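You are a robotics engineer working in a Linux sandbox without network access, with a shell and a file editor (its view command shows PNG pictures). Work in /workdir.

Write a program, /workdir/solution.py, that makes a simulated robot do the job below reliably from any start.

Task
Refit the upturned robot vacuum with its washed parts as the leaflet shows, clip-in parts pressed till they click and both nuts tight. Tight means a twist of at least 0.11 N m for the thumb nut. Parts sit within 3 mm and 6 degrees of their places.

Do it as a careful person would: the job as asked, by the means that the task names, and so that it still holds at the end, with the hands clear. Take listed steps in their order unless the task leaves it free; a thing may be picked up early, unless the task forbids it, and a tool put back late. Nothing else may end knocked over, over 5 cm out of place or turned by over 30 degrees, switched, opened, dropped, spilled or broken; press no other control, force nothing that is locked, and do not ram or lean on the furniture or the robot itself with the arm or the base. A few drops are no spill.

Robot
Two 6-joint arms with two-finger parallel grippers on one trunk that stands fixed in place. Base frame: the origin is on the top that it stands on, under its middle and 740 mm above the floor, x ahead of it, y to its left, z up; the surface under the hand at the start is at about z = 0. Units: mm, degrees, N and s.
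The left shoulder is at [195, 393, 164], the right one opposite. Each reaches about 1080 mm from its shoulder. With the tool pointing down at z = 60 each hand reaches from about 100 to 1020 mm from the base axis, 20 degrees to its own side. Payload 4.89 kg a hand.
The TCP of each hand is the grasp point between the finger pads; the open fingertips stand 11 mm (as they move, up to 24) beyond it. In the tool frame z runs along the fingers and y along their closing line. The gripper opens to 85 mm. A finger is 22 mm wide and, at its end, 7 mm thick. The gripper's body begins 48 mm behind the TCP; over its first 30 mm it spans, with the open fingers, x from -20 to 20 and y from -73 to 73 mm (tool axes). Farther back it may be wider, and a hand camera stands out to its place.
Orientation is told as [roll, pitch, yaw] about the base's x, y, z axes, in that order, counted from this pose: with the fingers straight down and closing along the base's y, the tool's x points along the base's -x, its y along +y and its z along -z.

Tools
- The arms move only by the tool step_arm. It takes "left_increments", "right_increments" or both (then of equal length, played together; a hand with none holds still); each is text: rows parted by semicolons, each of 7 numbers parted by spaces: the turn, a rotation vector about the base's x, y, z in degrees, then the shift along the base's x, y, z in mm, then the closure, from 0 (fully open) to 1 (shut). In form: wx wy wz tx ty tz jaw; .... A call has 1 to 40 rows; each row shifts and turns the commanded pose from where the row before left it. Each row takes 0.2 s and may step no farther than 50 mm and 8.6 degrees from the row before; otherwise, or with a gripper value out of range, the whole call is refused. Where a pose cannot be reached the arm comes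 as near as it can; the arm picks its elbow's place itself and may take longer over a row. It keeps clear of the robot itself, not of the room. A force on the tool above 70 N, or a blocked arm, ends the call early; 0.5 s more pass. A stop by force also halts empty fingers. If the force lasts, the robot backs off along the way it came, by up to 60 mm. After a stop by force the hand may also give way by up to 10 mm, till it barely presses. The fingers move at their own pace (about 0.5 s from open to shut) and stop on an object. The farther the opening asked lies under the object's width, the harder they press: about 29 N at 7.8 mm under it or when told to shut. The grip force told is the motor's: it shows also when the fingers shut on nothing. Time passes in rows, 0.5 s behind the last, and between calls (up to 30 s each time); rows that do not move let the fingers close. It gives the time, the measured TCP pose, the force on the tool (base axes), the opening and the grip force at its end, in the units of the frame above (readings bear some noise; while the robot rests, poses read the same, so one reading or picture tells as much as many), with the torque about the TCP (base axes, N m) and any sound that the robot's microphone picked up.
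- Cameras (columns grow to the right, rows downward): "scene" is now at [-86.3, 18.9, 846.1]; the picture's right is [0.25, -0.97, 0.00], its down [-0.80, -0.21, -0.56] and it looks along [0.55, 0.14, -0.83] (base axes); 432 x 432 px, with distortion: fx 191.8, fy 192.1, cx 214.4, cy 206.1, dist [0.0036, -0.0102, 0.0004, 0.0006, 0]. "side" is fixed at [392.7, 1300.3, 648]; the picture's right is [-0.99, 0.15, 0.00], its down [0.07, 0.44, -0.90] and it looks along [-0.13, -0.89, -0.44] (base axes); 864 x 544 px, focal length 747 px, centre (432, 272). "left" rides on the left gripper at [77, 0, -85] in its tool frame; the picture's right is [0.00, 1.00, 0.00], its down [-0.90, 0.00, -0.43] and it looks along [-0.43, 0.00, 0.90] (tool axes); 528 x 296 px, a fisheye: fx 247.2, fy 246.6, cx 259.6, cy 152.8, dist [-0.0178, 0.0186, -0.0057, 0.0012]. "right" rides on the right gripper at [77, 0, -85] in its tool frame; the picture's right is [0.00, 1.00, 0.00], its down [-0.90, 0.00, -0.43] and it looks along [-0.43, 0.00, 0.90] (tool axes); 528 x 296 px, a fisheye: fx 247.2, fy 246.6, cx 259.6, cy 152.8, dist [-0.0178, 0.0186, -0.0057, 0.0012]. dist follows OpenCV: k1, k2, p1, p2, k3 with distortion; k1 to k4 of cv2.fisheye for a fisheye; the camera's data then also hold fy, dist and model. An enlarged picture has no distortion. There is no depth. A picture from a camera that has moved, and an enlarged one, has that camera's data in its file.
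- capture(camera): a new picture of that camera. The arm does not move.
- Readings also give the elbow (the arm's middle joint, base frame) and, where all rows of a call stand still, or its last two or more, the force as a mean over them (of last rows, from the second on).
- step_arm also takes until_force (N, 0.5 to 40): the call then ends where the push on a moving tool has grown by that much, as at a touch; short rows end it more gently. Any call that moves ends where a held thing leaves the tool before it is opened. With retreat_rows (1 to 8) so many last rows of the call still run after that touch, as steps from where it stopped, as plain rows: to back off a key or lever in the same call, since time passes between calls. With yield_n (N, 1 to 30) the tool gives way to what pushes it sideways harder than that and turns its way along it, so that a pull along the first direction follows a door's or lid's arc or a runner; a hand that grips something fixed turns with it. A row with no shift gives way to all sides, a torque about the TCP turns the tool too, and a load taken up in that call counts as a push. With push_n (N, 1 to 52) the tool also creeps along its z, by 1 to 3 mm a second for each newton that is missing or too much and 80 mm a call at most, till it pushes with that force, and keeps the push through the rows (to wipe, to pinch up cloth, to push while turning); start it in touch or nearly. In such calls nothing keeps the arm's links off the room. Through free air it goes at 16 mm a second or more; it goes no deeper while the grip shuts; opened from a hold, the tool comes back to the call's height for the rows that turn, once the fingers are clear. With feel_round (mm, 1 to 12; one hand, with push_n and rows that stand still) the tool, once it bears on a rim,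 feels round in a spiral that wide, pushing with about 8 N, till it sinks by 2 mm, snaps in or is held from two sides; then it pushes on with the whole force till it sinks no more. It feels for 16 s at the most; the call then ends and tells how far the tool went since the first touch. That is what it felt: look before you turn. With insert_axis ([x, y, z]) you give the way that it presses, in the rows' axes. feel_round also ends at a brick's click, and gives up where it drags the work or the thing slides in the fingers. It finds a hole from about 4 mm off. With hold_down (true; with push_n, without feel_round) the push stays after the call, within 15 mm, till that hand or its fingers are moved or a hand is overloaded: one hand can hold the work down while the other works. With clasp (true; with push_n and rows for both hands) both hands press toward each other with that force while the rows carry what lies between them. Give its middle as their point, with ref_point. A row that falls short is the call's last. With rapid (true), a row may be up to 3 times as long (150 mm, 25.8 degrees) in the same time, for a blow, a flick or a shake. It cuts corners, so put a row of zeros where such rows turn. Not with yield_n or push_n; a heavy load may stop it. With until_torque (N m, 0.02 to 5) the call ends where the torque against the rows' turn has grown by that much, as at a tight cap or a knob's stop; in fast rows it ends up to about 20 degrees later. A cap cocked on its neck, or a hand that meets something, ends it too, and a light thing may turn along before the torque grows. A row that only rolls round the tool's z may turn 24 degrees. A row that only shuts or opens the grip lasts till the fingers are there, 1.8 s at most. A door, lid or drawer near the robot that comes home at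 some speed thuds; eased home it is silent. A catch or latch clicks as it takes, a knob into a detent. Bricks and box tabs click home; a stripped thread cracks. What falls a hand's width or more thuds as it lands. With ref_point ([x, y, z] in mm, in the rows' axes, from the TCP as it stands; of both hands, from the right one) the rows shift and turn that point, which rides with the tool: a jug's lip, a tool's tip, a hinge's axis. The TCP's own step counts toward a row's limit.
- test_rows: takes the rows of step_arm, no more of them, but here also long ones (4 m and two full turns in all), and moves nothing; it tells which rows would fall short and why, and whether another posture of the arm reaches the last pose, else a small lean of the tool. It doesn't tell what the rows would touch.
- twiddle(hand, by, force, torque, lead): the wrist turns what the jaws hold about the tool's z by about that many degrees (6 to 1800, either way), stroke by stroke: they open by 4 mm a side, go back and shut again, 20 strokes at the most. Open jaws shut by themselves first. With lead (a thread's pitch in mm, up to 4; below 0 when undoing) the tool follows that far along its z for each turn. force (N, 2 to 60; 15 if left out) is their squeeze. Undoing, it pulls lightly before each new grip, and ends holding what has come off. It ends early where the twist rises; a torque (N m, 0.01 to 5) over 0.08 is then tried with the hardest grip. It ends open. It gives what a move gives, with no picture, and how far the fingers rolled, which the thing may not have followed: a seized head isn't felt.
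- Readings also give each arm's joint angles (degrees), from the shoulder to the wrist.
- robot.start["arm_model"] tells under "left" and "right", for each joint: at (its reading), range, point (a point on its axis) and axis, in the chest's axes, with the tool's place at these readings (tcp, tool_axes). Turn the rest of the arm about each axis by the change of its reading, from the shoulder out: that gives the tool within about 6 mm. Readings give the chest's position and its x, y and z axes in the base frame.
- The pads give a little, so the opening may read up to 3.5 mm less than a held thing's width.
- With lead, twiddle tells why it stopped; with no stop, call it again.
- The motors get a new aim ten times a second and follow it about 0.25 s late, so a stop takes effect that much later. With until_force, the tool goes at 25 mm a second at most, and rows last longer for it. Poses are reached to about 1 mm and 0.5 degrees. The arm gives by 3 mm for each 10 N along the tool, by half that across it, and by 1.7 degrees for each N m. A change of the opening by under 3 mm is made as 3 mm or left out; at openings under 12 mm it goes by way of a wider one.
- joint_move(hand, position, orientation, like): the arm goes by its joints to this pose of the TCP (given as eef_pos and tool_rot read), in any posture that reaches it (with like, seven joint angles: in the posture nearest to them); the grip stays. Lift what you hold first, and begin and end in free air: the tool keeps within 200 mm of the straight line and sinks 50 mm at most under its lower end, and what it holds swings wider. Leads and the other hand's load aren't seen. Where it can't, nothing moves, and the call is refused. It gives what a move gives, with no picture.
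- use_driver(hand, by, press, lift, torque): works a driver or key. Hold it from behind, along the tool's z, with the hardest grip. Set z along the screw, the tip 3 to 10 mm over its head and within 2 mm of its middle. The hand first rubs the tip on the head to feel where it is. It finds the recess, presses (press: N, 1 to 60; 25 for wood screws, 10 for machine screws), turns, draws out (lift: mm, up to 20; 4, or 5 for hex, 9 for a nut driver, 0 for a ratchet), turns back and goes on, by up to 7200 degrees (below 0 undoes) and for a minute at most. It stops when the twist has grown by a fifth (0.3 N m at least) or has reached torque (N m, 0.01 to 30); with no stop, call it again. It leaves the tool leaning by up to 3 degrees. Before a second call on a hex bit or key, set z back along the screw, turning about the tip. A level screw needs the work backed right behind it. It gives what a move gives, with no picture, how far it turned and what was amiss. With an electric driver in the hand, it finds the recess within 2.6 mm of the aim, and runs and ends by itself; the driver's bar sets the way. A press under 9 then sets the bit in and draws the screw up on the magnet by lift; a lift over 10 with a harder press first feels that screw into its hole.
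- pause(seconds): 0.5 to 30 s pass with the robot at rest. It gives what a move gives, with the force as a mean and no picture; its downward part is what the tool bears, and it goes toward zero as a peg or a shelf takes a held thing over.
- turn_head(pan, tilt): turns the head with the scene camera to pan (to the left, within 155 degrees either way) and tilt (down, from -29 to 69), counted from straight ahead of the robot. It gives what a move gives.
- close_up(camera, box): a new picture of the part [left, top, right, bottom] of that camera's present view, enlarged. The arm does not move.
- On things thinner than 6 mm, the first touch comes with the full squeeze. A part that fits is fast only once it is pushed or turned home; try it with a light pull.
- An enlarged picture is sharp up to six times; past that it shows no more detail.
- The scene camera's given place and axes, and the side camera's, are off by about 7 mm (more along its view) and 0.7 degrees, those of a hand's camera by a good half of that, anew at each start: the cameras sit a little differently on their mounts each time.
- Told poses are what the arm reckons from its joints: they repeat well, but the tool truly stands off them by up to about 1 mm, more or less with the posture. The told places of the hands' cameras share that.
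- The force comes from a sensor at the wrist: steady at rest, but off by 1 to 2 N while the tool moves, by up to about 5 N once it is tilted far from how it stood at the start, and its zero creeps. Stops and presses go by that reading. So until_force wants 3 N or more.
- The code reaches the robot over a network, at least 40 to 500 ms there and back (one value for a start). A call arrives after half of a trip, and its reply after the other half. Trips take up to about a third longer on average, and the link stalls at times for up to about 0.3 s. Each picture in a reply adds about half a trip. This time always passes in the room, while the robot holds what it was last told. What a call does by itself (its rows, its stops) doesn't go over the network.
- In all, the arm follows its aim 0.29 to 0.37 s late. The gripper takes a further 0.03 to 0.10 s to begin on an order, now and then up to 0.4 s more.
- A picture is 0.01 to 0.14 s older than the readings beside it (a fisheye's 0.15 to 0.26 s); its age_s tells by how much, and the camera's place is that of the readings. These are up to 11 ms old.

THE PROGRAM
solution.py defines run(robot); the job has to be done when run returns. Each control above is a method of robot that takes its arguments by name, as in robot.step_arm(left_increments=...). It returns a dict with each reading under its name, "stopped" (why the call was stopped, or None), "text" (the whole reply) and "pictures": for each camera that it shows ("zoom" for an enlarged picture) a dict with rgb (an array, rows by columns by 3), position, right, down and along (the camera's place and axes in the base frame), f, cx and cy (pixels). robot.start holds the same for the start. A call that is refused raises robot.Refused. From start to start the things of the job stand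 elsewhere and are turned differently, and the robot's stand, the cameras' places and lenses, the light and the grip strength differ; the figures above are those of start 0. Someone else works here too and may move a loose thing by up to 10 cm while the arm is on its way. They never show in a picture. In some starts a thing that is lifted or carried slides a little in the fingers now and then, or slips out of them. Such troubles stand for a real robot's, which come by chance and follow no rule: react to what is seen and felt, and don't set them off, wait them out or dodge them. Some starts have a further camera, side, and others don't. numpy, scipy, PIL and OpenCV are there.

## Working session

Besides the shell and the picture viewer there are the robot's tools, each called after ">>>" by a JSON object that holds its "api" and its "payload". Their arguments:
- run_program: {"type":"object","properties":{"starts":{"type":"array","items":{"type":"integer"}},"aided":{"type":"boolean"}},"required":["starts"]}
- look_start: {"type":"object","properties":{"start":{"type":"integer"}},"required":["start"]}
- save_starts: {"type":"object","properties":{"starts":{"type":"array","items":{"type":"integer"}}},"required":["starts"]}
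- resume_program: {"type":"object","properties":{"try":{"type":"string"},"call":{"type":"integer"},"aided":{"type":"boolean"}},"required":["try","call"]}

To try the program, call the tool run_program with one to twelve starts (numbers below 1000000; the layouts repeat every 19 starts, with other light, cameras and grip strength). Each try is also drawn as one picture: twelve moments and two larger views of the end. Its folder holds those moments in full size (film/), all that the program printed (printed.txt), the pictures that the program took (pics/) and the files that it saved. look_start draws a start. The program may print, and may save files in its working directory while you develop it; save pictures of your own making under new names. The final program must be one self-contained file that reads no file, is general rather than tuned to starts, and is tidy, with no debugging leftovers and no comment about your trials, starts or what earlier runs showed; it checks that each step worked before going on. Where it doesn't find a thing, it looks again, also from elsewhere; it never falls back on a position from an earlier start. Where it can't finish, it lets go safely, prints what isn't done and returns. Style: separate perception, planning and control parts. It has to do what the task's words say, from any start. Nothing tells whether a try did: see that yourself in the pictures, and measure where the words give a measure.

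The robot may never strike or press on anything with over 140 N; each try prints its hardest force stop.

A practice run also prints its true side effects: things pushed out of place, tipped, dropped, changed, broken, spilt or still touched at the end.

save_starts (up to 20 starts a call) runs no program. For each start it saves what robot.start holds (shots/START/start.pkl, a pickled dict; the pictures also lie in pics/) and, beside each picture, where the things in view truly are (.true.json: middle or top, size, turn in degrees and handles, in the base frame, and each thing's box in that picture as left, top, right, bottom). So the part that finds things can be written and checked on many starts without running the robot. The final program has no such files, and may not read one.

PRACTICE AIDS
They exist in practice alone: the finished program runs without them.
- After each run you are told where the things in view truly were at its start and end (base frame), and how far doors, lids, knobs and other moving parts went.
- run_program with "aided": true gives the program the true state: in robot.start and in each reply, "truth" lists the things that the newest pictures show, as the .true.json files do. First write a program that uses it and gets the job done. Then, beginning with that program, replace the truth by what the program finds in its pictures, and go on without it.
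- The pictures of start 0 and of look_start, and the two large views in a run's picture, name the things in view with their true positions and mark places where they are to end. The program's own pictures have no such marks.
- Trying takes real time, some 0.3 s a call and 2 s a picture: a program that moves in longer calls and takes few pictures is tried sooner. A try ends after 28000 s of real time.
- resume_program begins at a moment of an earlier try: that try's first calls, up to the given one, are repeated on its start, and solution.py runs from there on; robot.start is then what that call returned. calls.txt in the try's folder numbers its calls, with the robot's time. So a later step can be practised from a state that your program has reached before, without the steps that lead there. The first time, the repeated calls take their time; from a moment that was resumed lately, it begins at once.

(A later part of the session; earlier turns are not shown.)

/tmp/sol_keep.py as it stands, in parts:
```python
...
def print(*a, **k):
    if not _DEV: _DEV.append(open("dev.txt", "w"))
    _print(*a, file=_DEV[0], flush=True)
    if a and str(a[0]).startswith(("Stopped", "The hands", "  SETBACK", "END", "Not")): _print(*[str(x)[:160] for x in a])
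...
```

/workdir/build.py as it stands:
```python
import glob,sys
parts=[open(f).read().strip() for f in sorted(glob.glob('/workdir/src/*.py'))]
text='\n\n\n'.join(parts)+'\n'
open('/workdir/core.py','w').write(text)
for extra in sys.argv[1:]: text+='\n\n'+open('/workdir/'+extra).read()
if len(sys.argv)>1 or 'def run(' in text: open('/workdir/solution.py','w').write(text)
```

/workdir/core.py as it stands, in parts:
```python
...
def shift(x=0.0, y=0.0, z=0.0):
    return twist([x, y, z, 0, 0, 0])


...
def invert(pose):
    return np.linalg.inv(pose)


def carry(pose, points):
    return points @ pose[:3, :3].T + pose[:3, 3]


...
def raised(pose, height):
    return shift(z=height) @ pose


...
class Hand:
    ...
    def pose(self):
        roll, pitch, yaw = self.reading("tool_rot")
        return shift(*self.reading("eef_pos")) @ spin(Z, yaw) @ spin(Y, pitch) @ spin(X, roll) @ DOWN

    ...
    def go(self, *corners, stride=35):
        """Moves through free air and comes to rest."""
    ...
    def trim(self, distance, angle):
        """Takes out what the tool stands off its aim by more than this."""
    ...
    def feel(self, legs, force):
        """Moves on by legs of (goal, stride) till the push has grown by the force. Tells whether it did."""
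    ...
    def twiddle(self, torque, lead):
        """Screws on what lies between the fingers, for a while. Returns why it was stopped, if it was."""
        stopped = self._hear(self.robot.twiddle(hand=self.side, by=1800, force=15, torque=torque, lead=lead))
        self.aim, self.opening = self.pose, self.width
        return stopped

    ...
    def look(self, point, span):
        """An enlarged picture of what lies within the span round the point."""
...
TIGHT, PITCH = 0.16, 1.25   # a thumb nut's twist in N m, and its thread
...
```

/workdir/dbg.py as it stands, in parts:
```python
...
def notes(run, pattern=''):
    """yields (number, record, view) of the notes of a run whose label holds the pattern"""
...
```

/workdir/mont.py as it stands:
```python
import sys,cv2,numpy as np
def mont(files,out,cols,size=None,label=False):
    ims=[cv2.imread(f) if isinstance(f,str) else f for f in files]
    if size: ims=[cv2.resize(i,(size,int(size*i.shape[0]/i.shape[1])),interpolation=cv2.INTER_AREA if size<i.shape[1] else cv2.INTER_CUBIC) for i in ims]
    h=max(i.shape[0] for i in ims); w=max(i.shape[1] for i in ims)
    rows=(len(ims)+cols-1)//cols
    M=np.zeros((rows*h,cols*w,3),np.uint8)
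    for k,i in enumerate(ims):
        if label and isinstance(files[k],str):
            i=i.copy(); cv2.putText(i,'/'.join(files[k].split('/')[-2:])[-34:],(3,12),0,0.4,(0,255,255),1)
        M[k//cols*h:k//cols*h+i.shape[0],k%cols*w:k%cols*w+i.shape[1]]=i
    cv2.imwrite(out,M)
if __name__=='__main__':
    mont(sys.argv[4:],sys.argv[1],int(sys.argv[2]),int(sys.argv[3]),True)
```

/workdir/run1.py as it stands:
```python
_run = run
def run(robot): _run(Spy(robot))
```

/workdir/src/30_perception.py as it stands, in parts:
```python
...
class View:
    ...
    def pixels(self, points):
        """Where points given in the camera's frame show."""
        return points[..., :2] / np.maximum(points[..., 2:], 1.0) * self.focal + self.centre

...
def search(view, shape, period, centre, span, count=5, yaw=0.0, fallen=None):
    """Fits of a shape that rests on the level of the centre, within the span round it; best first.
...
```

```bash
cd /workdir; sed -n '/== thumb nut/,$p' runs/031_start62/dev.txt | cut -c1-210 | head -120
```

```text
== thumb nut (89, -89, 80.5) #382 t=767
  [80] rough thumb nut [306.2 315.8   4.1   0. ] tilt 0.0 s0.89 n48 c0.73
  [81] spot thumb nut [306.  313.9   4.1   0. ] tilt 0.0 s0.94 n51 c0.76
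  grip by right yaw 0 lean 0 #386
  [82] gripped thumb nut [306.2 313.6   4.1 179.8] tilt 0.1 s0.94 n32 c0.28
   width 24.8 grip 34.8 vs expected [-0.14 -0.04 -0.    0.    0.    0.  ]
  STOPPED #392 stopped in row 4 (right hand): the held thing left the tool; the commanded pose is now the measured one
  SETBACK in line_up #392: the thumb nut slipped out of the fingers
  RECOVER [313.3 300.  140.4 179.8] t=782.0
  [83] trouble [0. 0. 0. 0.] tilt 0.0 s0.00 n0 c1.00
== thumb nut (89, -89, 80.5) #395 t=786
  [84] spot thumb nut [306.  313.4   4.    0. ] tilt 0.0 s0.94 n51 c0.75
  grip by right yaw 0 lean 0 #399
    feel 5 True #400 [ 0.  -0.2  6.8 -0.1 -0.1 -0.2] [-1.0, -0.2, 1.4] 35.2
  GRIP FAILED #401 [-0.2 -0.6 71.4 -0.  -0.1 -0.2] [-1.2, 0.0, -0.7] 34.8
  [85] spot thumb nut [305.7 313.4   4.    0. ] tilt 0.0 s0.97 n52 c0.79
  grip by right yaw -90 lean 0 #405
  [86] gripped thumb nut [305.8 313.4   4.  -90.1] tilt 0.1 s0.95 n32 c0.56
   width 24.8 grip 34.5 vs expected [-0.04  0.43  0.02  0.    0.    0.  ]
  STOPPED #411 stopped in row 7 (right hand): the held thing left the tool; the commanded pose is now the measured one
  HEARD #411 thud
  SETBACK in line_up #411: the thumb nut slipped out of the fingers
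  RECOVER [351.9 226.7 143.1 115.5] t=811.2
  [87] trouble [0. 0. 0. 0.] tilt 0.0 s0.00 n0 c1.00
== thumb nut (89, -89, 80.5) #414 t=815
  [88] spot thumb nut [307.3 361.5   4.    0. ] tilt 0.0 s0.95 n45 c0.91
  [89] spot thumb nut [307.4 361.6   4.1   0. ] tilt 0.0 s0.95 n51 c0.66
  grip by right yaw 0 lean 0 #422
  [90] gripped thumb nut [307.5 362.2   4.1   0.2] tilt 0.1 s0.98 n33 c0.23
   width 24.8 grip 28.0 vs expected [-0.13  0.16  0.01  0.    0.   -0.  ]
  [91] held thumb nut [468.7  11.2 132.3   0.2] tilt 0.1 s0.95 n33 c0.46
   slide [ 0.18 -0.2   0.16  0.01  0.01  0.  ] width 24.8 
  [92] anchor [360.3 100.6   0.4  -0. ] tilt 0.0 s0.93 n302 c0.80
    feel 6 True #436 [-0.3 -0.5  7.1  0.1  0.1  0.2] [-1.0, -0.3, 0.0] 24.8
  lower -> True
    twiddle None #437 [  -0.1   -0.6    3.2    0.1    0.1 -120. ] [-0.8, 0.1, -0.5] 38.0
    twiddle None #438 [  -0.3   -0.7    0.1    0.1    0.1 -120.3] [-0.1, 0.1, -0.2] 38.0
  STOPPED #439 the twist at the wrist rose to the torque asked for
    twiddle the twist at the wrist rose to the torque asked for #439 [-0.5 -1.1 -0.1  0.   0.5 41.2] [-0.8, 0.3, -1.1] 37.6
    feel 6 True #444 [ 0.4  0.4  9.3  0.1  0.3 -0.1] [-0.6, -0.1, 0.3] 9.6
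  pushed to -0.3
== thumb nut (89, 89, 80.5) #445 t=1024
  [-] rough thumb nut nothing
  survey left ((array([55.,  0.,  0.]), 370),) #445
  [94] rough thumb nut [313.5 273.7   4.1   0. ] tilt 0.0 s0.83 n44 c0.56
  [95] spot thumb nut [311.2 273.3   3.8   0. ] tilt 0.0 s0.91 n49 c0.61
  grip by right yaw 0 lean 0 #454
    feel 5 True #455 [ 0.1 -0.1 54.7 -0.2  0.2  0.2] [-0.9, 0.0, 0.8] 34.8
  GRIP FAILED #456 [-0.3 -0.3 71.6 -0.1  0.2  0.2] [-1.1, -0.1, -1.4] 34.8
  [96] spot thumb nut [312.1 275.1   3.9   0. ] tilt 0.0 s0.81 n44 c0.62
  grip by right yaw -90 lean 0 #460
  [97] gripped thumb nut [312.2 275.6   3.8  90.2] tilt 0.1 s0.69 n23 c0.17
   width 24.0 grip 34.5 vs expected [ 0.51  0.02  0.04 -0.    0.    0.  ]
  [98] held thumb nut [469.3 189.8 132.1 179.9] tilt 0.1 s0.72 n23 c0.40
   slide [-0.05  0.3   0.03 -0.02  0.    0.  ] width 24.0 
  [99] anchor [359.6  99.8   0.5  -0.4] tilt 0.0 s0.93 n304 c0.80
    feel 6 True #471 [ 0.6  0.1 14.2 -0.1 -0.2  0.3] [-0.1, 0.1, 0.5] 24.0
  STOPPED #472 stopped in row 2 (right hand): it sank and bears again, or is held from two sides; the commanded pose is now the measured one
    FEEL_ROUND #472 [-1.4  0.2  4.3 -0.3  1.3 -0.2] [-1.3, 0.3, 0.4] 23.2 ['head pan, tilt: [13.6, 61.2]', 'stopped in row 2 (right hand): it sank and bears again, or is held from two sides; the commanded pose 
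  lower -> True
    twiddle None #473 [  -0.3    0.5    6.5   -0.2    0.3 -100.4] [-0.9, 0.1, -1.1] 35.2
  STOPPED #474 the grip shut on nothing
    twiddle the grip shut on nothing #474 [-1.2 -0.4  9.1  0.6  0.5 79.5] [-1.1, -0.1, -0.7] 0.0
  SETBACK in tighten #476: the thumb nut is not tight
  RECOVER [ 447.9  187.5  146.5 -100.9] t=1151.8
  [100] trouble [0. 0. 0. 0.] tilt 0.0 s0.00 n0 c1.00
== thumb nut (89, 89, 80.5) #479 t=1155
    feel 6 True #482 [0.2 0.5 9.6 0.2 0.2 0. ] [-1.0, 0.4, 0.7] 10.0
  pushed to -0.1
    twiddle None #487 [   2.9    0.1   -1.8    0.9   -0.5 -100.1] [-1.2, 0.4, -0.1] 37.2
    twiddle None #488 [   3.4   -0.6   -2.2    1.1   -0.8 -100.2] [-1.7, 0.3, -0.5] 36.4
    twiddle None #489 [   2.9   -0.4   -0.9    0.8   -0.8 -100.6] [-1.5, 0.5, 0.0] 35.2
    twiddle None #490 [   3.8   -0.4    0.5   -0.3   -0.4 -100.9] [-1.4, 0.6, -0.1] 35.2
    twiddle None #491 [   3.3   -0.2    0.7   -1.    -0.8 -100.8] [-0.9, 0.8, -0.4] 35.2
    twiddle None #492 [   3.4    0.3    1.4   -1.3   -0.4 -101.2] [-1.0, 1.1, -0.3] 35.2
  SETBACK in tighten #494: the thumb nut is not tight
  RECOVER [452.8 188.3 138.3  78.4] t=1537.5
  [101] trouble [0. 0. 0. 0.] tilt 0.0 s0.00 n0 c1.00
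== thumb nut (89, 89, 80.5) #497 t=1541
    feel 6 True #500 [0.2 0.3 9.4 0.4 0.1 0. ] [-1.0, 0.6, 1.0] 10.4
  pushed to -0.3
    twiddle None #506 [   3.6   -1.    -2.     0.5    0.8 -100. ] [-1.1, 0.9, -0.1] 37.2
    twiddle None #507 [   3.1   -0.6   -0.7    0.3    0.1 -100. ] [-1.0, 1.1, -0.1] 36.4
    twiddle None #508 [  2.2  -0.2  -0.4   0.6  -0.2 -99.8] [-1.2, 0.5, 0.1] 35.2
    twiddle None #509 [   3.2   -0.7   -0.3    0.7   -0.3 -100.1] [-0.6, 0.8, 0.0] 35.2
    twiddle None #510 [   3.    -1.1    1.3    0.6   -0.7 -100.2] [-0.5, 0.7, 0.0] 35.2
    twiddle None #511 [   2.8    0.2    1.3    0.1   -0.7 -100.5] [-0.2, 0.9, -0.3] 35.2
  SETBACK in tighten #513: the thumb nut is not tight
  RECOVER [452.3 188.6 138.5  79.1] t=1936.7
  [102] trouble [0. 0. 0. 0.] tilt 0.0 s0.00 n0 c1.00
== thumb nut (89, 89, 80.5) #516 t=1940
    feel 6 True #519 [-0.5  0.2  9.4  0.   0.   0.1] [-0.2, 0.7, 0.8] 10.4
  pushed to -0.3
    twiddle None #524 [  4.1  -0.2  -3.1   0.4   0.6 -99.9] [-0.8, 0.6, 0.0] 36.4
    twiddle None #525 [  4.   -0.9  -3.1   0.4  -0.4 -99.8] [-0.5, 0.9, 0.4] 35.2
    twiddle None #526 [  3.6  -0.8  -2.9  -0.2   0.3 -99.8] [-1.1, 0.4, 0.3] 35.2
    twiddle None #527 [  3.8  -0.5  -3.2   0.5   0.5 -99.9] [-0.8, 0.6, 0.2] 35.2
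    twiddle None #528 [  3.2  -0.9  -2.2   1.    0.7 -99.9] [-1.2, 0.8, 0.1] 35.2
    twiddle None #529 [  3.3  -0.4  -2.    1.2  -0.  -99.8] [-0.8, 0.4, 0.2] 35.2
  SETBACK in tighten #531: the thumb nut is not tight
  RECOVER [452.7 187.6 135.7  79.8] t=2332.6
  [103] trouble [0. 0. 0. 0.] tilt 0.0 s0.00 n0 c1.00
== thumb nut (89, 89, 80.5) #534 t=2336
    feel 6 True #537 [ 0.5  0.6  9.4 -0.3  0.  -0.2] [-0.5, 0.9, 2.0] 10.4
  pushed to -0.3
    twiddle None #542 [  4.2  -0.1  -2.3   0.1   0.5 -99.7] [-0.7, 0.9, -0.1] 37.2
    twiddle None #543 [   4.3    0.4   -2.4   -0.1    0.3 -100. ] [-0.3, 0.4, 0.7] 36.8
    twiddle None #544 [   3.7   -0.3   -2.6    0.6    0.6 -100.1] [-0.5, 0.9, 0.3] 36.4
    twiddle None #545 [  3.8  -0.9  -2.4   1.2   0.4 -99.7] [-1.1, 0.8, 0.9] 35.2
    twiddle None #546 [   3.1   -1.    -3.3    1.4    0.4 -100.1] [-0.1, 0.6, 1.0] 35.2
    twiddle None #547 [   3.5   -0.6   -2.5    1.2    0.2 -100.1] [-0.1, 0.9, 0.8] 35.2
  SETBACK in tighten #549: the thumb nut is not tight
  RECOVER [452.8 187.4 135.3  79.5] t=2720.0
  [104] trouble [0. 0. 0. 0.] tilt 0.0 s0.00 n0 c1.00
== thumb nut (89, 89, 80.5) #552 t=2724
    feel 6 True #555 [-0.2  0.4  9.2  0.  -0.1  0. ] [0.3, 0.9, 2.0] 10.4
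  pushed to -0.5
    twiddle None #560 [  3.   -1.3  -2.4  -0.   -0.5 -99.7] [-0.4, 0.5, 1.0] 37.2
    twiddle None #561 [  4.2  -0.1  -2.5  -1.   -0.6 -99.7] [-0.1, 1.3, 1.2] 36.4
    twiddle None #562 [  4.    0.   -2.4  -0.8   0.2 -99.8] [-0.3, 1.2, 0.7] 35.2
```

```bash
cd /workdir && d=runs/031_start62; python3 mont.py m.png 4 450 $d/n0{84,87,94,95,96,97,98,99}.jpg $d/n100.jpg $d/n101.jpg $d/n104.jpg $d/final.jpg
```

```text
(no output)
```

View /workdir/m.png

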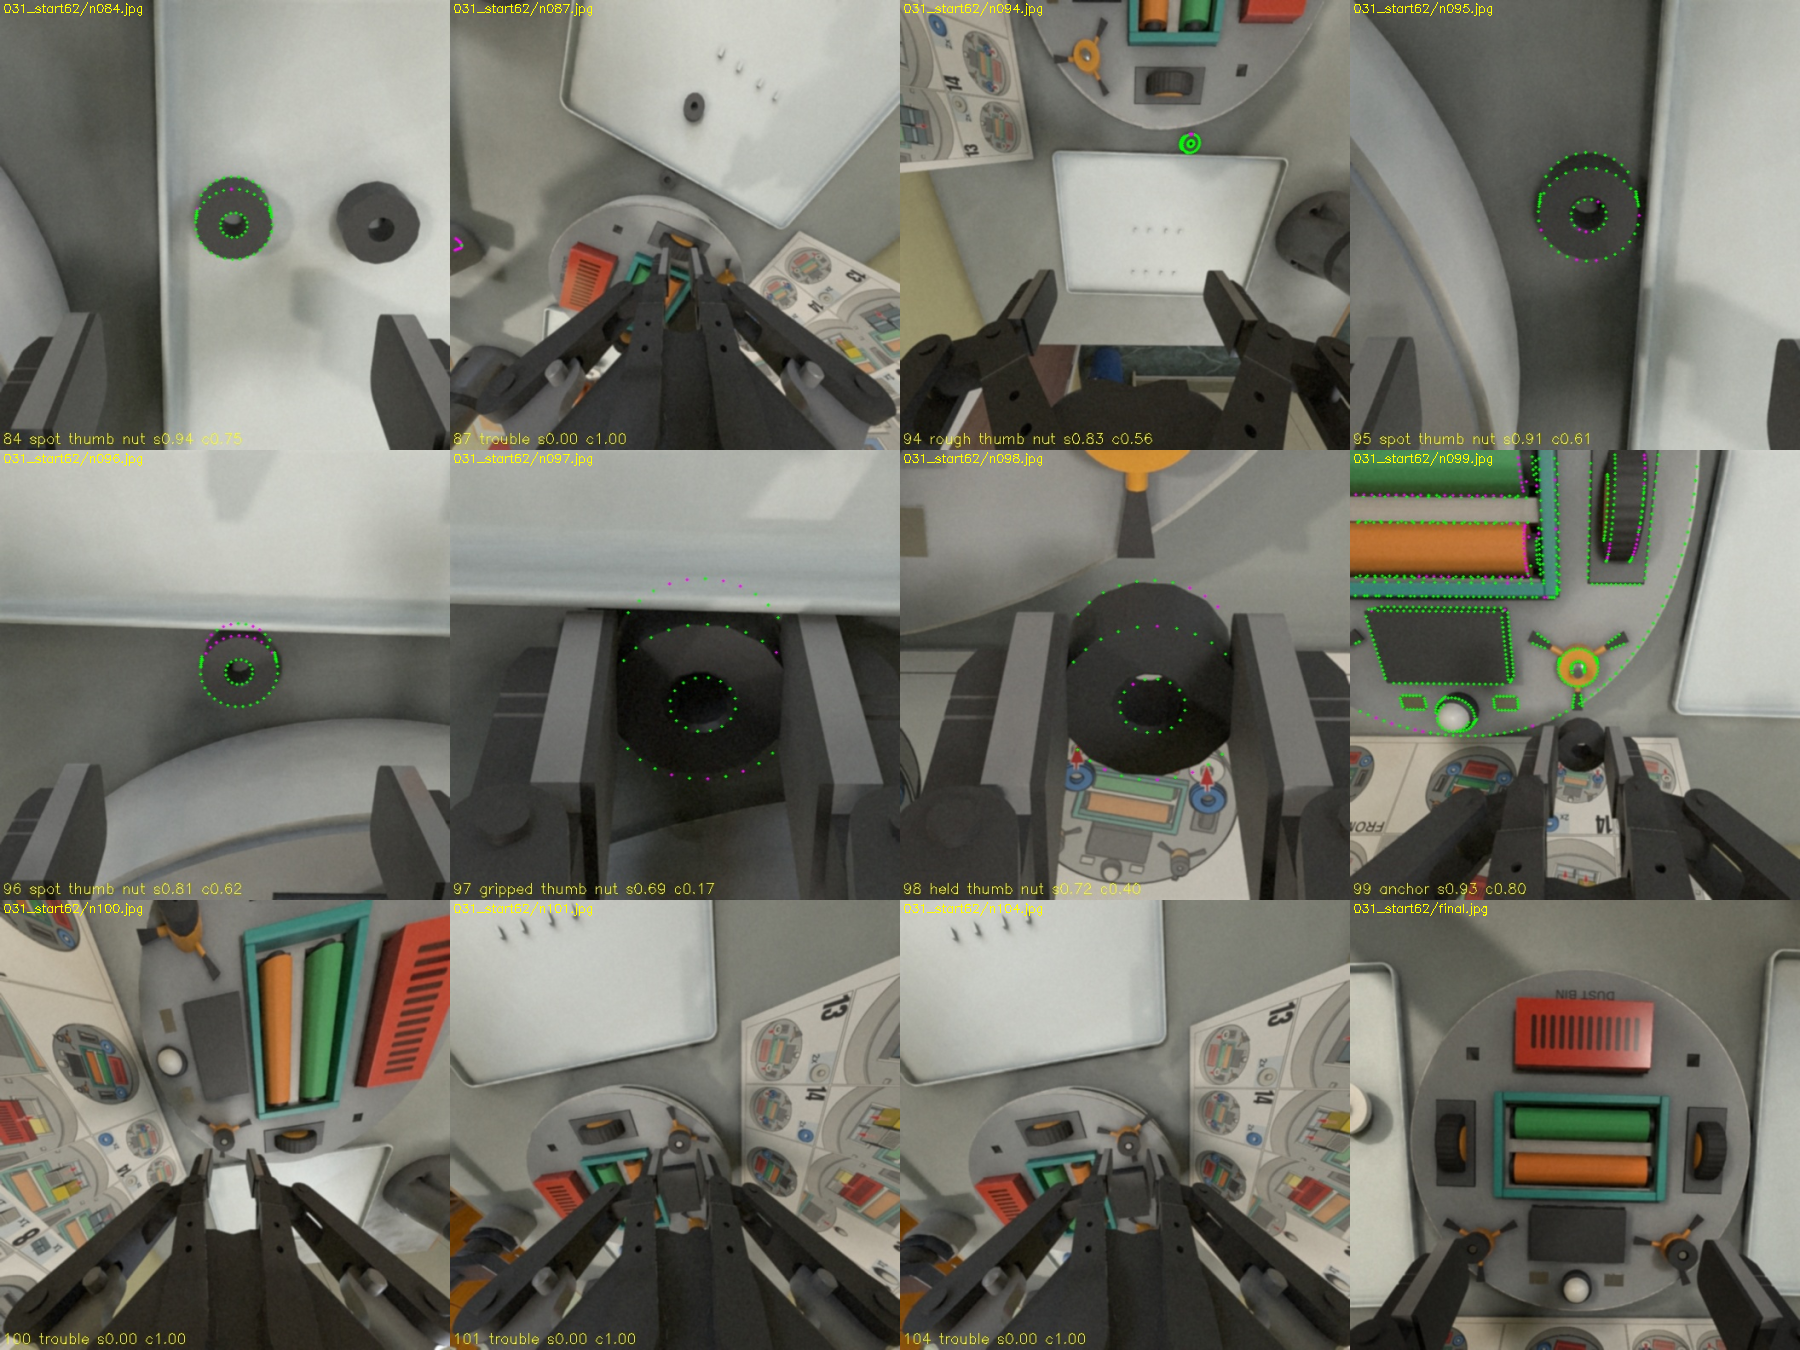

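```bash
cd /workdir && cat mkresume.py; grep -A1 -E "^#(43[456]|469|47[0-4]) " runs/031_start62/log.txt | sed -E 's/right_(joint angles|elbow): \[[^]]*\] \| //g; s/right_//g' | cut -c1-480; d=runs/031_start62; python3 - <<'E'
from dbg import *
ims=[]
for n,r,v in notes('runs/031_start62','(held|gripped) thumb nut'):
    if n in (91,98):
        im=(255*(np.clip(v.image[...,::-1]/110.,0,1))**.8).astype(np.uint8); ims.append(cv2.resize(im,(700,700)))
cv2.imwrite('m.png',np.hstack(ims))
E
```

```text
"""mkresume.py START RUNDIR SIDE NFITTED BODYFILE"""
import sys,pickle,re,numpy as np
start,run,side,n,body=sys.argv[1:6]
s=pickle.load(open(f'shots/{start}/start.pkl','rb'))
def plain(v):
    if isinstance(v,dict): return {k:plain(x) for k,x in v.items() if k not in('rgb','text','truth')}
    if isinstance(v,np.ndarray): return v.tolist()
    if isinstance(v,(list,tuple)): return [plain(x) for x in v]
    return v.item() if hasattr(v,'item') else v
base=plain(s); base['pictures']={k:base['pictures'][k] for k in('left','right')}
ms=re.findall(r'mount \[(.*?)\] vacuum \[(.*?)\]',open(run+'/dev.txt').read())
mounts=[[float(x) for x in m[0].split()] for m in ms]; vac=[float(x) for x in ms[0][1].split()]
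open('resume.py','w').write(f'''BASE = {base!r}
for _s in ("left", "right"): BASE["pictures"][_s]["rgb"] = np.zeros((296, 528, 3))
def run(robot):
    spy = Spy(robot, BASE); job = Job(spy); spy.last = robot.start
    for h, m in zip(("right", "left"), {mounts!r}): job.crew.hands[h].mount = np.array(m)
    for h in job.crew.hands.values(): h.reply = robot.start; h.aim = h.pose; h.opening = h.width
    job.crew.active = job.crew.hands["{side}"]; job.crew.away = job.crew.hands["{'left' if side=='right' else 'right'}"]
    job.scout.vacuum = shift({vac[0]}, {vac[1]}, 0) @ spin(Z, {vac[3]}); job.scout.fitted = list(LEAFLET[:{n}])
'''+''.join('    '+l for l in open(body)))
#434 step_arm {'increments': '0.0 -0.0 -0.0 0.0 -0.4 0.0 0.812; 0.0 0.0 0.0 0.0 -0.0 0.0 0.812'}
   -> time: 844.8 | eef_pos: [448.6, 11.9, 124.9] | tool_rot: [0.1, 0.1, 0.2] | wrist_force: [-0.6, 0.4, 0.0] | wrist_torque: [-0.07, -0.06, 0.01] | grip_width: 24.8 | grip_force: 28.1 | right joints allow a turn about the tool's z of: [140.0, -210.0]
#435 step_arm {'increments': '0.0 -0.0 -0.0 0.0 -0.4 0.0 0.812; 0.0 0.0 0.0 0.0 -0.0 0.0 0.812'}
   -> time: 846.0 | eef_pos: [449.3, 10.7, 125.0] | tool_rot: [0.1, 0.1, 0.2] | wrist_force: [-0.7, 0.3, -0.3] | wrist_torque: [-0.05, -0.07, 0.0] | grip_width: 24.8 | grip_force: 28.5 | right joints allow a turn about the tool's z of: [140.0, -210.0]
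#436 step_arm {'increments': '15 rows .. 0.0 -1.4 0.812; -0.0 -0.0 -0.0 0.0 -0.0 -1.3 0.812', 'until_force': 6}
   -> time: 848.6 | eef_pos: [448.5, 11.0, 114.7] | tool_rot: [0.1, 0.1, 0.2] | wrist_force: [-1.0, -0.3, 0.0] | wrist_torque: [0.02, -0.14, 0.02] | grip_width: 24.8 | grip_force: 28.1 | right joints allow a turn about the tool's z of: [140.0, -210.0] | stopped in row 9 (right hand): the force on the tool changed by as much as was asked; the commanded pose now lies on the row's line, as far along as the tool got
--
#469 step_arm {'increments': '10 rows ..  0.0 -0.0 0.812; -0.0 -0.0 -0.0 0.0 0.0 -0.0 0.812', 'until_force': 6}
   -> time: 1060.8 | eef_pos: [448.9, 187.8, 124.5] | tool_rot: [-0.1, -0.1, -0.1] | wrist_force: [-0.3, 0.3, -0.5] | mean force: [-0.26, 0.23, -0.44] | wrist_torque: [-0.04, -0.03, 0.02] | grip_width: 24.0 | grip_force: 34.2 | right joints allow a turn about the tool's z of: [120.0, -220.0]
#470 step_arm {'increments': '0.0 0.0 0.0 0.4 0.0 0.0 0.812; 0.0 0.0 0.0 0.0 0.0 0.0 0.812'}
   -> time: 1062.0 | eef_pos: [449.0, 187.8, 124.5] | tool_rot: [-0.1, -0.1, -0.1] | wrist_force: [-0.4, 0.1, -0.4] | wrist_torque: [-0.03, -0.04, 0.02] | grip_width: 24.0 | grip_force: 34.0 | right joints allow a turn about the tool's z of: [120.0, -220.0]
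#471 step_arm {'increments': '15 rows ..  0.0 -1.3 0.812; -0.0 -0.0 -0.0 0.0 0.0 -1.3 0.812', 'until_force': 6}
   -> time: 1064.0 | eef_pos: [449.9, 188.1, 121.8] | tool_rot: [-0.1, -0.2, -0.1] | wrist_force: [-0.1, 0.1, 0.5] | wrist_torque: [0.0, -0.02, 0.01] | grip_width: 24.0 | grip_force: 34.2 | right joints allow a turn about the tool's z of: [120.0, -220.0] | stopped in row 6 (right hand): the force on the tool changed by as much as was asked; the commanded pose now lies on the row's line, as far along as the tool got
#472 step_arm {'increments': '0.0 0.0 0.0 0.0 0.0 0.0 0.812; 0.0 0.0 0.0 0.0 0.0 0.0 0.812', 'push_n': 8, 'feel_round': 2.5, 'insert_axis': [0, 0, -1]}
   -> time: 1070.9 | eef_pos: [447.9, 188.2, 111.9] | tool_rot: [-0.3, 1.3, -0.6] | wrist_force: [-1.3, 0.3, 0.4] | mean force: [-1.52, -0.88, 5.97] | wrist_torque: [-0.05, -0.09, 0.01] | grip_width: 23.2 | grip_force: 32.3 | right joints allow a turn about the tool's z of: [120.0, -220.0] | the right tool went since the first touch: [-2.3, -0.2, -9.5] | stopped in row 2 (right hand): it sank and bears again, or is held from two sides; the commanded pose is now the measured o
#473 twiddle {'hand': 'right', 'by': 1800, 'force': 15, 'torque': 0.16, 'lead': 1.25}
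   -> time: 1132.3 | eef_pos: [449.0, 188.5, 114.1] | tool_rot: [-0.3, 0.0, -100.8] | wrist_force: [-0.9, 0.1, -1.1] | mean force: [-0.91, 0.16, -1.01] | wrist_torque: [-0.05, -0.11, -0.01] | grip_width: 35.2 | grip_force: 0.1 | fingers rolled: 1000.0 | strokes: 7
#474 twiddle {'hand': 'right', 'by': 1800, 'force': 15, 'torque': 0.16, 'lead': 1.25}
   -> time: 1148.2 | eef_pos: [448.1, 187.6, 116.7] | tool_rot: [0.7, 0.0, 79.1] | wrist_force: [-1.1, -0.1, -0.7] | mean force: [-0.74, 0.15, 0.05] | wrist_torque: [-0.02, -0.12, 0.0] | grip_width: 0.0 | grip_force: 27.0 | fingers rolled: 0.0 | strokes: 0 | stopped: the grip shut on nothing
```

View /workdir/m.png

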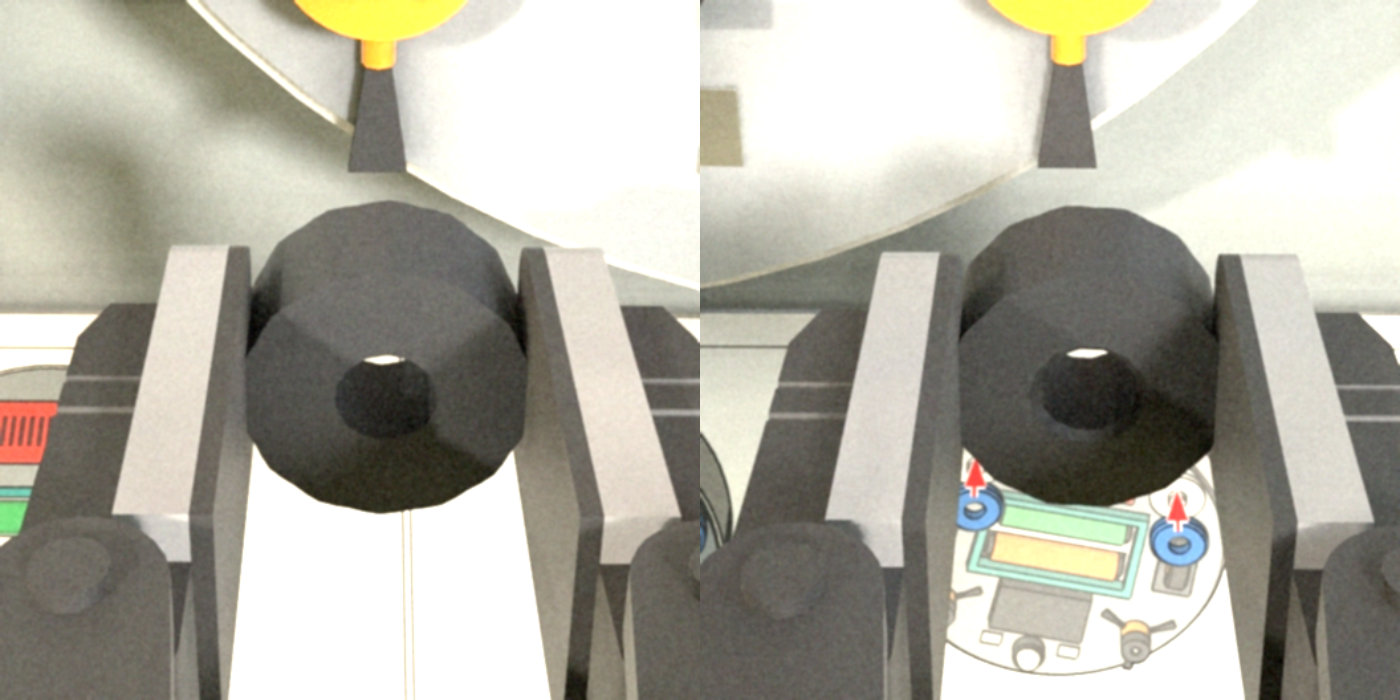

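```bash
cd /workdir && cat > body.py <<'E'
h = job.hand; h.opening = 16
base = h.aim.copy(); base[:3, 3] = [449.0, 188.1, 124.5]
for dx, dy in ((0, 0), (-0.7, 0), (-1.4, 0), (-0.7, 0.6), (-0.7, -0.6), (0.6, 0), (0, 0.6), (0, -0.6)):
    p = shift(dx, dy) @ base
    h.go(p); h.trim(0.3, 0.3)
    h.feel([(raised(p, -20), 0.7)], 3)
    _print("aim", dx, dy, h.pose[:3, 3])
    if h.pose[2, 3] < 120.5: break
view = h.look(h.pose[:3, 3] - 25 * Z, 40); cv2.imwrite("a.jpg", view.image[..., ::-1])
for k in range(3):
    h.feel([(raised(h.aim, -6), 0.7)], 6); _print("again", h.pose[:3, 3])
_print(h.twiddle(TIGHT, PITCH), h.pose[:3, 3])
E
ls shots | grep -x 62
```

```text
(no output)
```

>>> {"api": "save_starts", "payload": {"starts": [62]}}

```text
shots/62: start.pkl, pics/000_scene.true.json, pics/000_right.true.json, pics/000_left.true.json, pics/000_side.true.json
```

```bash
cd /workdir && python3 mkresume.py 62 runs/031_start62 right 15 body.py && python3 build.py dev.py hooks.py resume.py
```

```text
(no output)
```

>>> {"api": "resume_program", "payload": {"try": "031_start62", "call": 470}}

```text
start 62: the program ran to its end; ended at 1170 s after 28 calls; force stops 0; side effects: vac nut1 is still touched; picture: runs/033_start62/film.png
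truly, at the start (base frame, mm): robot vacuum middle [360.0, 100.0, 46.0], turned -90.0 degrees; battery pack middle [263.0, 495.0, 28.0], turned -91.0 degrees; orange roller middle [379.0, 457.0, 18.0], turned -91.0 degrees; green roller middle [324.0, 458.0, 18.0], turned -91.0 degrees; side brush middle [474.0, 330.0, 11.0], turned -91.0 degrees; side brush middle [389.0, 332.0, 11.0], turned -91.0 degrees; dust cup middle [494.0, -152.0, 31.0], turned -88.0 degrees; foam filter middle [413.0, -130.0, 29.0], turned -88.0 degrees; pleated filter middle [416.0, -215.0, 29.0], turned -88.0 degrees; mop pad middle [237.0, -177.0, 10.0], turned -88.0 degrees; mop pad middle [241.0, -267.0, 10.0], turned -88.0 degrees; battery cover middle [205.0, 491.0, 12.0], turned -91.0 degrees; drive module middle [228.0, 401.0, 30.0], turned -91.0 degrees; drive module middle [226.0, 335.0, 30.0], turned -91.0 degrees; castor middle [326.0, -219.0, 24.0], turned -88.0 degrees; roller guard middle [462.0, 455.0, 11.0], turned -91.0 degrees
truly, at the end (base frame, mm): robot vacuum middle [360.0, 100.0, 46.0], turned -90.0 degrees; battery pack middle [438.0, 98.0, 48.0], turned -90.0 degrees; orange roller middle [381.0, 100.0, 63.0], turned -90.0 degrees; green roller middle [339.0, 101.0, 63.0], turned -90.0 degrees; side brush middle [457.0, 188.0, 73.0], turned -93.0 degrees; side brush middle [456.0, 11.0, 73.0], turned -89.0 degrees; dust cup middle [266.0, 100.0, 51.0], turned -91.0 degrees; foam filter middle [267.0, 127.0, 53.0], turned -90.0 degrees; pleated filter middle [266.0, 74.0, 53.0], turned -90.0 degrees; mop pad middle [237.0, -177.0, 10.0], turned -88.0 degrees; mop pad middle [241.0, -267.0, 10.0], turned -88.0 degrees; battery cover middle [438.0, 99.0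, 70.0], turned -90.0 degrees; drive module middle [359.0, -12.0, 66.0], turned -90.0 degrees; drive module middle [360.0, 212.0, 66.0], turned -90.0 degrees; castor middle [487.0, 99.0, 70.0], turned -88.0 degrees; roller guard middle [360.0, 100.0, 69.0], turned -90.0 degrees
aim 0 0 [449.9 188.1 121.9]
aim -0.7 0 [448.8 187.9 121.9]
aim -1.4 0 [447.6 188.1 120.6]
aim -0.7 0.6 [448.  189.3 121.8]
aim -0.7 -0.6 [448.4 187.3 121.7]
aim 0.6 0 [449.3 187.7 122. ]
aim 0 0.6 [449.1 188.8 121.9]
aim 0 -0.6 [449.  187.8 121.9]
[ WARN:0@1629.683] global loadsave.cpp:1063 imwrite_ Unsupported depth image for selected encoder is fallbacked to CV_8U.
again [449.3 187.9 121.6]
again [449.3 188.  121.6]
again [448.7 187.9 121.6]
the grip shut on nothing [449.3 188.8 129.6]
```

```bash
cd /workdir && grep -B22 -A3 "SETBACK" runs/031_start68/dev.txt | cut -c1-170 | tail -22; echo ------; sed -n '/== thumb nut (89, 89/,/== mop disc/p' runs/031_start75/dev.txt | cut -c1-170 | head -40; echo ------; sed -n '/== battery cover/,/SETBACK/p' runs/031_start77/dev.txt | cut -c1-170 | head -24;  grep -A6 SETBACK runs/031_start77/dev.txt | cut -c1-170
```

```text
  HEARD #318 snap
    feel 38 True #318 [ 0.7 -0.1 -2.4 -0.  -0.1 -0.1] [0.2, 1.0, 2.0] 27.6
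  lower -> True
== side brush (89, -89, 66.0) #320 t=627
  [70] rough side brush [468.7 377.8   4.2  -0.7] tilt 0.0 s0.80 n55 c0.87
  [71] spot side brush [466.5 373.5   4.1  -0.9] tilt 0.0 s0.98 n71 c0.59
  grip by left yaw -1 lean 0 #327
  [72] gripped side brush [466.3 373.1   4.   -0.9] tilt 0.2 s0.94 n46 c0.38
   width 26.0 grip 29.1 vs expected [ 0.24 -0.03  0.08 -0.    0.    0.17]
  [73] held side brush [469.8  61.2 132.3   0.4] tilt 0.2 s0.81 n39 c0.35
   slide [-0.42  0.11 -0.39  0.04  0.01 -0.21] width 25.2 
  [74] anchor [359.8 150.1   0.4   0.1] tilt 0.0 s0.85 n281 c0.80
    feel 6 True #337 [ 0.6 -0.3 -1.2  0.1 -0.2  0.2] [-0.2, 0.3, 0.6] 25.2
  lower -> True
    feel 6 True #342 [ 0.   0.1  8.1  0.1 -0.2  0.2] [0.0, 0.6, 1.2] 12.5
  pushed to -0.4
  [75] seated side brush [449.3  61.3  66.4 -11.5] tilt 0.0 s0.96 n64 c0.78
   off [  0.31  -0.09  -0.01  -0.01  -0.02 -11.66]
  SETBACK in secure #345: the side brush is not in its seat
  RECOVER [ 449.4   61.3  164.9 -179.6] t=681.4
  [76] trouble [0. 0. 0. 0.] tilt 0.0 s0.00 n0 c1.00
== side brush (89, -89, 66.0) #348 t=684
------
== thumb nut (89, 89, 80.5) #445 t=1106
  [90] rough thumb nut [182.6 449.    4.3  -0. ] tilt 0.0 s0.61 n34 c0.92
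  SETBACK in take #472: no hand reaches the thumb nut
  RECOVER [397.8 448.2 327.3 179.9] t=1129.1
  [91] trouble [0. 0. 0. 0.] tilt 0.0 s0.00 n0 c1.00
== thumb nut (89, 89, 80.5) #474 t=1135
  [92] rough thumb nut [181.8 369.    4.3   0. ] tilt 0.0 s0.52 n29 c0.95
  SETBACK in take #505: no hand reaches the thumb nut
  RECOVER [397.4 448.3 327.8 179.9] t=1172.1
  [93] trouble [0. 0. 0. 0.] tilt 0.0 s0.00 n0 c1.00
== thumb nut (89, 89, 80.5) #507 t=1178
  [94] rough thumb nut [182.6 449.    4.3  -0. ] tilt 0.0 s0.61 n34 c0.92
  survey left ((array([55.,  0.,  0.]), 370),) #507
  [95] rough thumb nut [222.2 359.7   4.1   0. ] tilt 0.0 s0.77 n42 c0.64
  [96] spot thumb nut [222.1 360.    4.1   0. ] tilt 0.0 s0.96 n52 c0.64
  grip by right yaw 0 lean 0 #517
  [97] gripped thumb nut [221.9 360.4   4.  179.9] tilt 0.4 s0.96 n33 c0.19
   width 24.9 grip 29.9 vs expected [ 0.34 -0.06  0.1  -0.    0.    0.  ]
  [98] held thumb nut [415.4 239.3 132.  179.9] tilt 0.3 s0.94 n33 c0.49
   slide [ 0.12  0.29  0.13 -0.01  0.02  0.  ] width 24.9 
  [99] anchor [304.6 149.6   0.   -0.7] tilt 0.0 s0.96 n300 c0.80
    feel 6 True #527 [-0.1 -0.1  7.5 -0.2 -0.2  0.1] [0.7, 1.3, 0.6] 24.9
  lower -> True
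    twiddle None #528 [  -0.6   -0.2    4.5   -0.1    0.8 -100.4] [0.3, 1.7, -2.0] 38.1
    twiddle None #529 [  -0.7   -0.3    0.7    1.     0.5 -100.3] [-0.3, 1.1, -1.2] 37.5
  STOPPED #530 the twist at the wrist rose to the torque asked for
    twiddle the twist at the wrist rose to the torque asked for #530 [-0.4 -0.  -0.   0.6 -0.4 16.9] [0.9, 0.3, -1.0] 37.2
    feel 6 True #535 [-0.2  0.4  9.4  0.   0.  -0. ] [-0.1, 1.0, -0.3] 10.5
  pushed to -0.3
== mop disc (-79, -97, 48.75) #536 t=1400
------
== battery cover (78, 0, 62.0) #50 t=94
  [8] rough battery cover [194.9 484.2   4.3   2.6] tilt 0.0 s0.64 n52 c0.80
    feel 3 True #68 [-230.8  375.1  -42.1   -0.6    1.1 -135.1] [-0.4, -0.7, -0.5] 14.0
  DRAG [194.9 484.2   4.3   2.6] [234.8 486.    4.3   2.6]
  [9] spot battery cover [237.4 483.1   5.    3.9] tilt 0.1 s0.99 n64 c0.80
  grip by right yaw -86 lean 15 #77
  [10] gripped battery cover [ 237.5  483.4    4.8 -176.3] tilt 0.1 s1.00 n23 c0.89
   width 47.9 grip 23.1 vs expected [ 0.38  0.3   0.25  0.03 -0.   -0.12]
  [11] held battery cover [438.3 120.9 112.1  -0.2] tilt 0.2 s0.90 n21 c0.46
   slide [-0.39 -0.26 -0.06  0.01  0.01 -0.09] width 47.9 
  [12] anchor [359.6 100.6   0.2  -0.1] tilt 0.0 s0.95 n283 c0.80
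    feel 6 True #87 [ 0.1  0.3  3.9  0.3  0.  -0.1] [-0.2, 0.3, -0.2] 47.9
    feel 38 True #88 [ 0.4  1.2 -1.  -0.1  0.   0.2] [-0.2, 0.2, 3.5] 47.9
  lower -> True
    feel 6 True #93 [ -0.2  -5.   14.7  11.8 -11.6 -89.4] [0.5, -0.1, 0.8] 19.9
    feel 38 True #94 [  0.   -2.1  14.1  12.5 -11.3 -89.3] [0.8, 1.2, 1.4] 16.8
  pushed to 2.8
    feel 6 True #99 [  0.4  -4.9  14.3  12.2 -11.5 -89.2] [-0.2, -0.1, 0.6] 19.6
    feel 40 True #100 [  0.7  -3.8  13.9  12.9 -11.1 -89.2] [-0.4, 0.5, 2.4] 16.1
  pushed to 2.6
    feel 6 True #105 [ -0.1  -5.3  14.1  11.8 -11.7 -89.1] [0.0, 0.1, 1.0] 20.3
    feel 40 True #106 [  0.3  -2.5  14.   12.4 -11.2 -89.2] [-0.5, -1.1, 2.8] 15.7
  pushed to 2.7
  SETBACK in secure #108: the battery cover does not click
  SETBACK in secure #108: the battery cover does not click
  RECOVER [ 438.2  100.9  135.4 -179.9] t=184.6
  [13] trouble [0. 0. 0. 0.] tilt 0.0 s0.00 n0 c1.00
== battery cover (78, 0, 62.0) #111 t=188
  [14] spot battery cover [438.2 107.3  62.2   0. ] tilt 0.0 s0.86 n67 c0.82
  grip by right yaw 90 lean 0 #115
  [15] gripped battery cover [438.6 108.   62.4 179.8] tilt 0.1 s0.72 n27 c0.35
```

```bash
cd /workdir && cat > t_touch.py <<'E'
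import glob,re,collections,numpy as np
T=collections.defaultdict(list)
for r in sorted(glob.glob('runs/020_start*')+glob.glob('runs/029_start*')+glob.glob('runs/03[01]_start*')):
    for block in open(r+'/dev.txt').read().split('\n== ')[1:]:
        name=block.split(' (')[0]
        m=re.search(r'anchor[^\n]*\n((?:.*\n)*?)  lower -> (\w+)',block)
        if not m: continue
        f=re.search(r'feel (?:6|3.5) True #\d+ \[([^\]]*)\]',m[1])
        if not f: continue
        h=float(f[1].split()[2]); tag=('R' if 'FEEL_ROUND' in m[1] else '')+('!' if 'SETBACK' in block or m[2]=='False' else '')
        T[name].append((h,tag))
for k,v in T.items():
    a=np.array([h for h,t in v if not t])
    print('%-15s n=%d'%(k,len(a)),np.percentile(a,[0,5,50,95,100]).round(1),sorted((h,t) for h,t in v if t))
E
python3 t_touch.py
```

```text
battery pack    n=47 [-0.7 -0.3  0.4  1.   1. ] [(36.2, '!')]
battery cover   n=44 [0.6 1.1 1.8 4.2 4.4] [(2.8, '!'), (3.9, '!'), (4.6, 'R'), (4.7, '!')]
drive module    n=90 [ 9.1 13.4 14.8 18.5 20.7] [(24.3, 'R'), (24.4, '!'), (24.8, 'R')]
dust cup        n=46 [-0.3 -0.2  0.2  0.5  2.6] []
dust lid        n=44 [-1.1  0.6  1.1  3.6  4.5] []
castor          n=42 [0.9 1.1 1.4 1.8 2.1] [(14.4, 'R'), (14.6, '!')]
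side brush      n=88 [-0.9 -0.5 -0.2  0.3 13.3] [(-1.2, '!'), (-1.1, '!'), (-1.0, '!'), (-0.5, '!'), (-0.4, '!'), (-0.3, '!'), (-0.2, '!'), (-0.2, '!'), (-0.1, '!')]
thumb nut       n=87 [6.3 6.7 7.1 7.5 7.7] [(14.2, 'R!')]
mop disc        n=85 [1.3 1.5 2.  2.4 3.3] [(15.0, 'R')]
mop pad         n=81 [0.6 0.8 1.2 1.6 1.9] [(6.1, '!'), (6.1, '!'), (6.3, '!'), (6.4, '!'), (6.8, '!')]Traceback (most recent call last):
  File "/workdir/t_touch.py", line 14, in <module>
    print('%-15s n=%d'%(k,len(a)),np.percentile(a,[0,5,50,95,100]).round(1),sorted((h,t) for h,t in v if t))
                                  ~~~~~~~~~~~~~^^^^^^^^^^^^^^^^^^^
    return _quantile_unchecked(
        a, q, axis, out, overwrite_input, method, keepdims, weights)
    return _ureduce(a,
                    func=_quantile_ureduce_func,
    ...<5 lines>...
                    overwrite_input=overwrite_input,
                    method=method)
    r = func(a, **kwargs)
    result = _quantile(arr,
                       quantiles=q,
    ...<2 lines>...
                       out=out,
                       weights=wgt)
    slices_having_nans = np.isnan(arr[-1, ...])
                                  ~~~^^^^^^^^^
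IndexError: index -1 is out of bounds for axis 0 with size 0
```

```bash
cd /workdir && python3 build.py dev.py hooks.py run1.py && cat > t_tray.py <<'E'
from dbg import *
V=[v for n,r,v in notes('runs/031_start62','rough thumb nut') if n==94]+[v for n,r,v in notes('runs/031_start62','rough (battery pack|dust cup)')]
ims=[]
for v in V:
    # top view at height 12
    xs=np.arange(120,600,0.8); cy=420 if v is not V[2] else -200; ys=np.arange(cy+200,cy-200,-0.8)
    P=np.dstack([*np.meshgrid(xs,ys),np.full((len(ys),len(xs)),14.)])
    px=v.pixels(carry(invert(v.camera),P.reshape(-1,3))).reshape(len(ys),len(xs),2).astype(np.float32)
    im=cv2.remap(v.image,px[...,0],px[...,1],cv2.INTER_CUBIC)[...,::-1].clip(0,255).astype(np.uint8); ims.append(im)
cv2.imwrite('m.png',np.hstack(ims))
E
python3 t_tray.py
```

```text
(no output)
```

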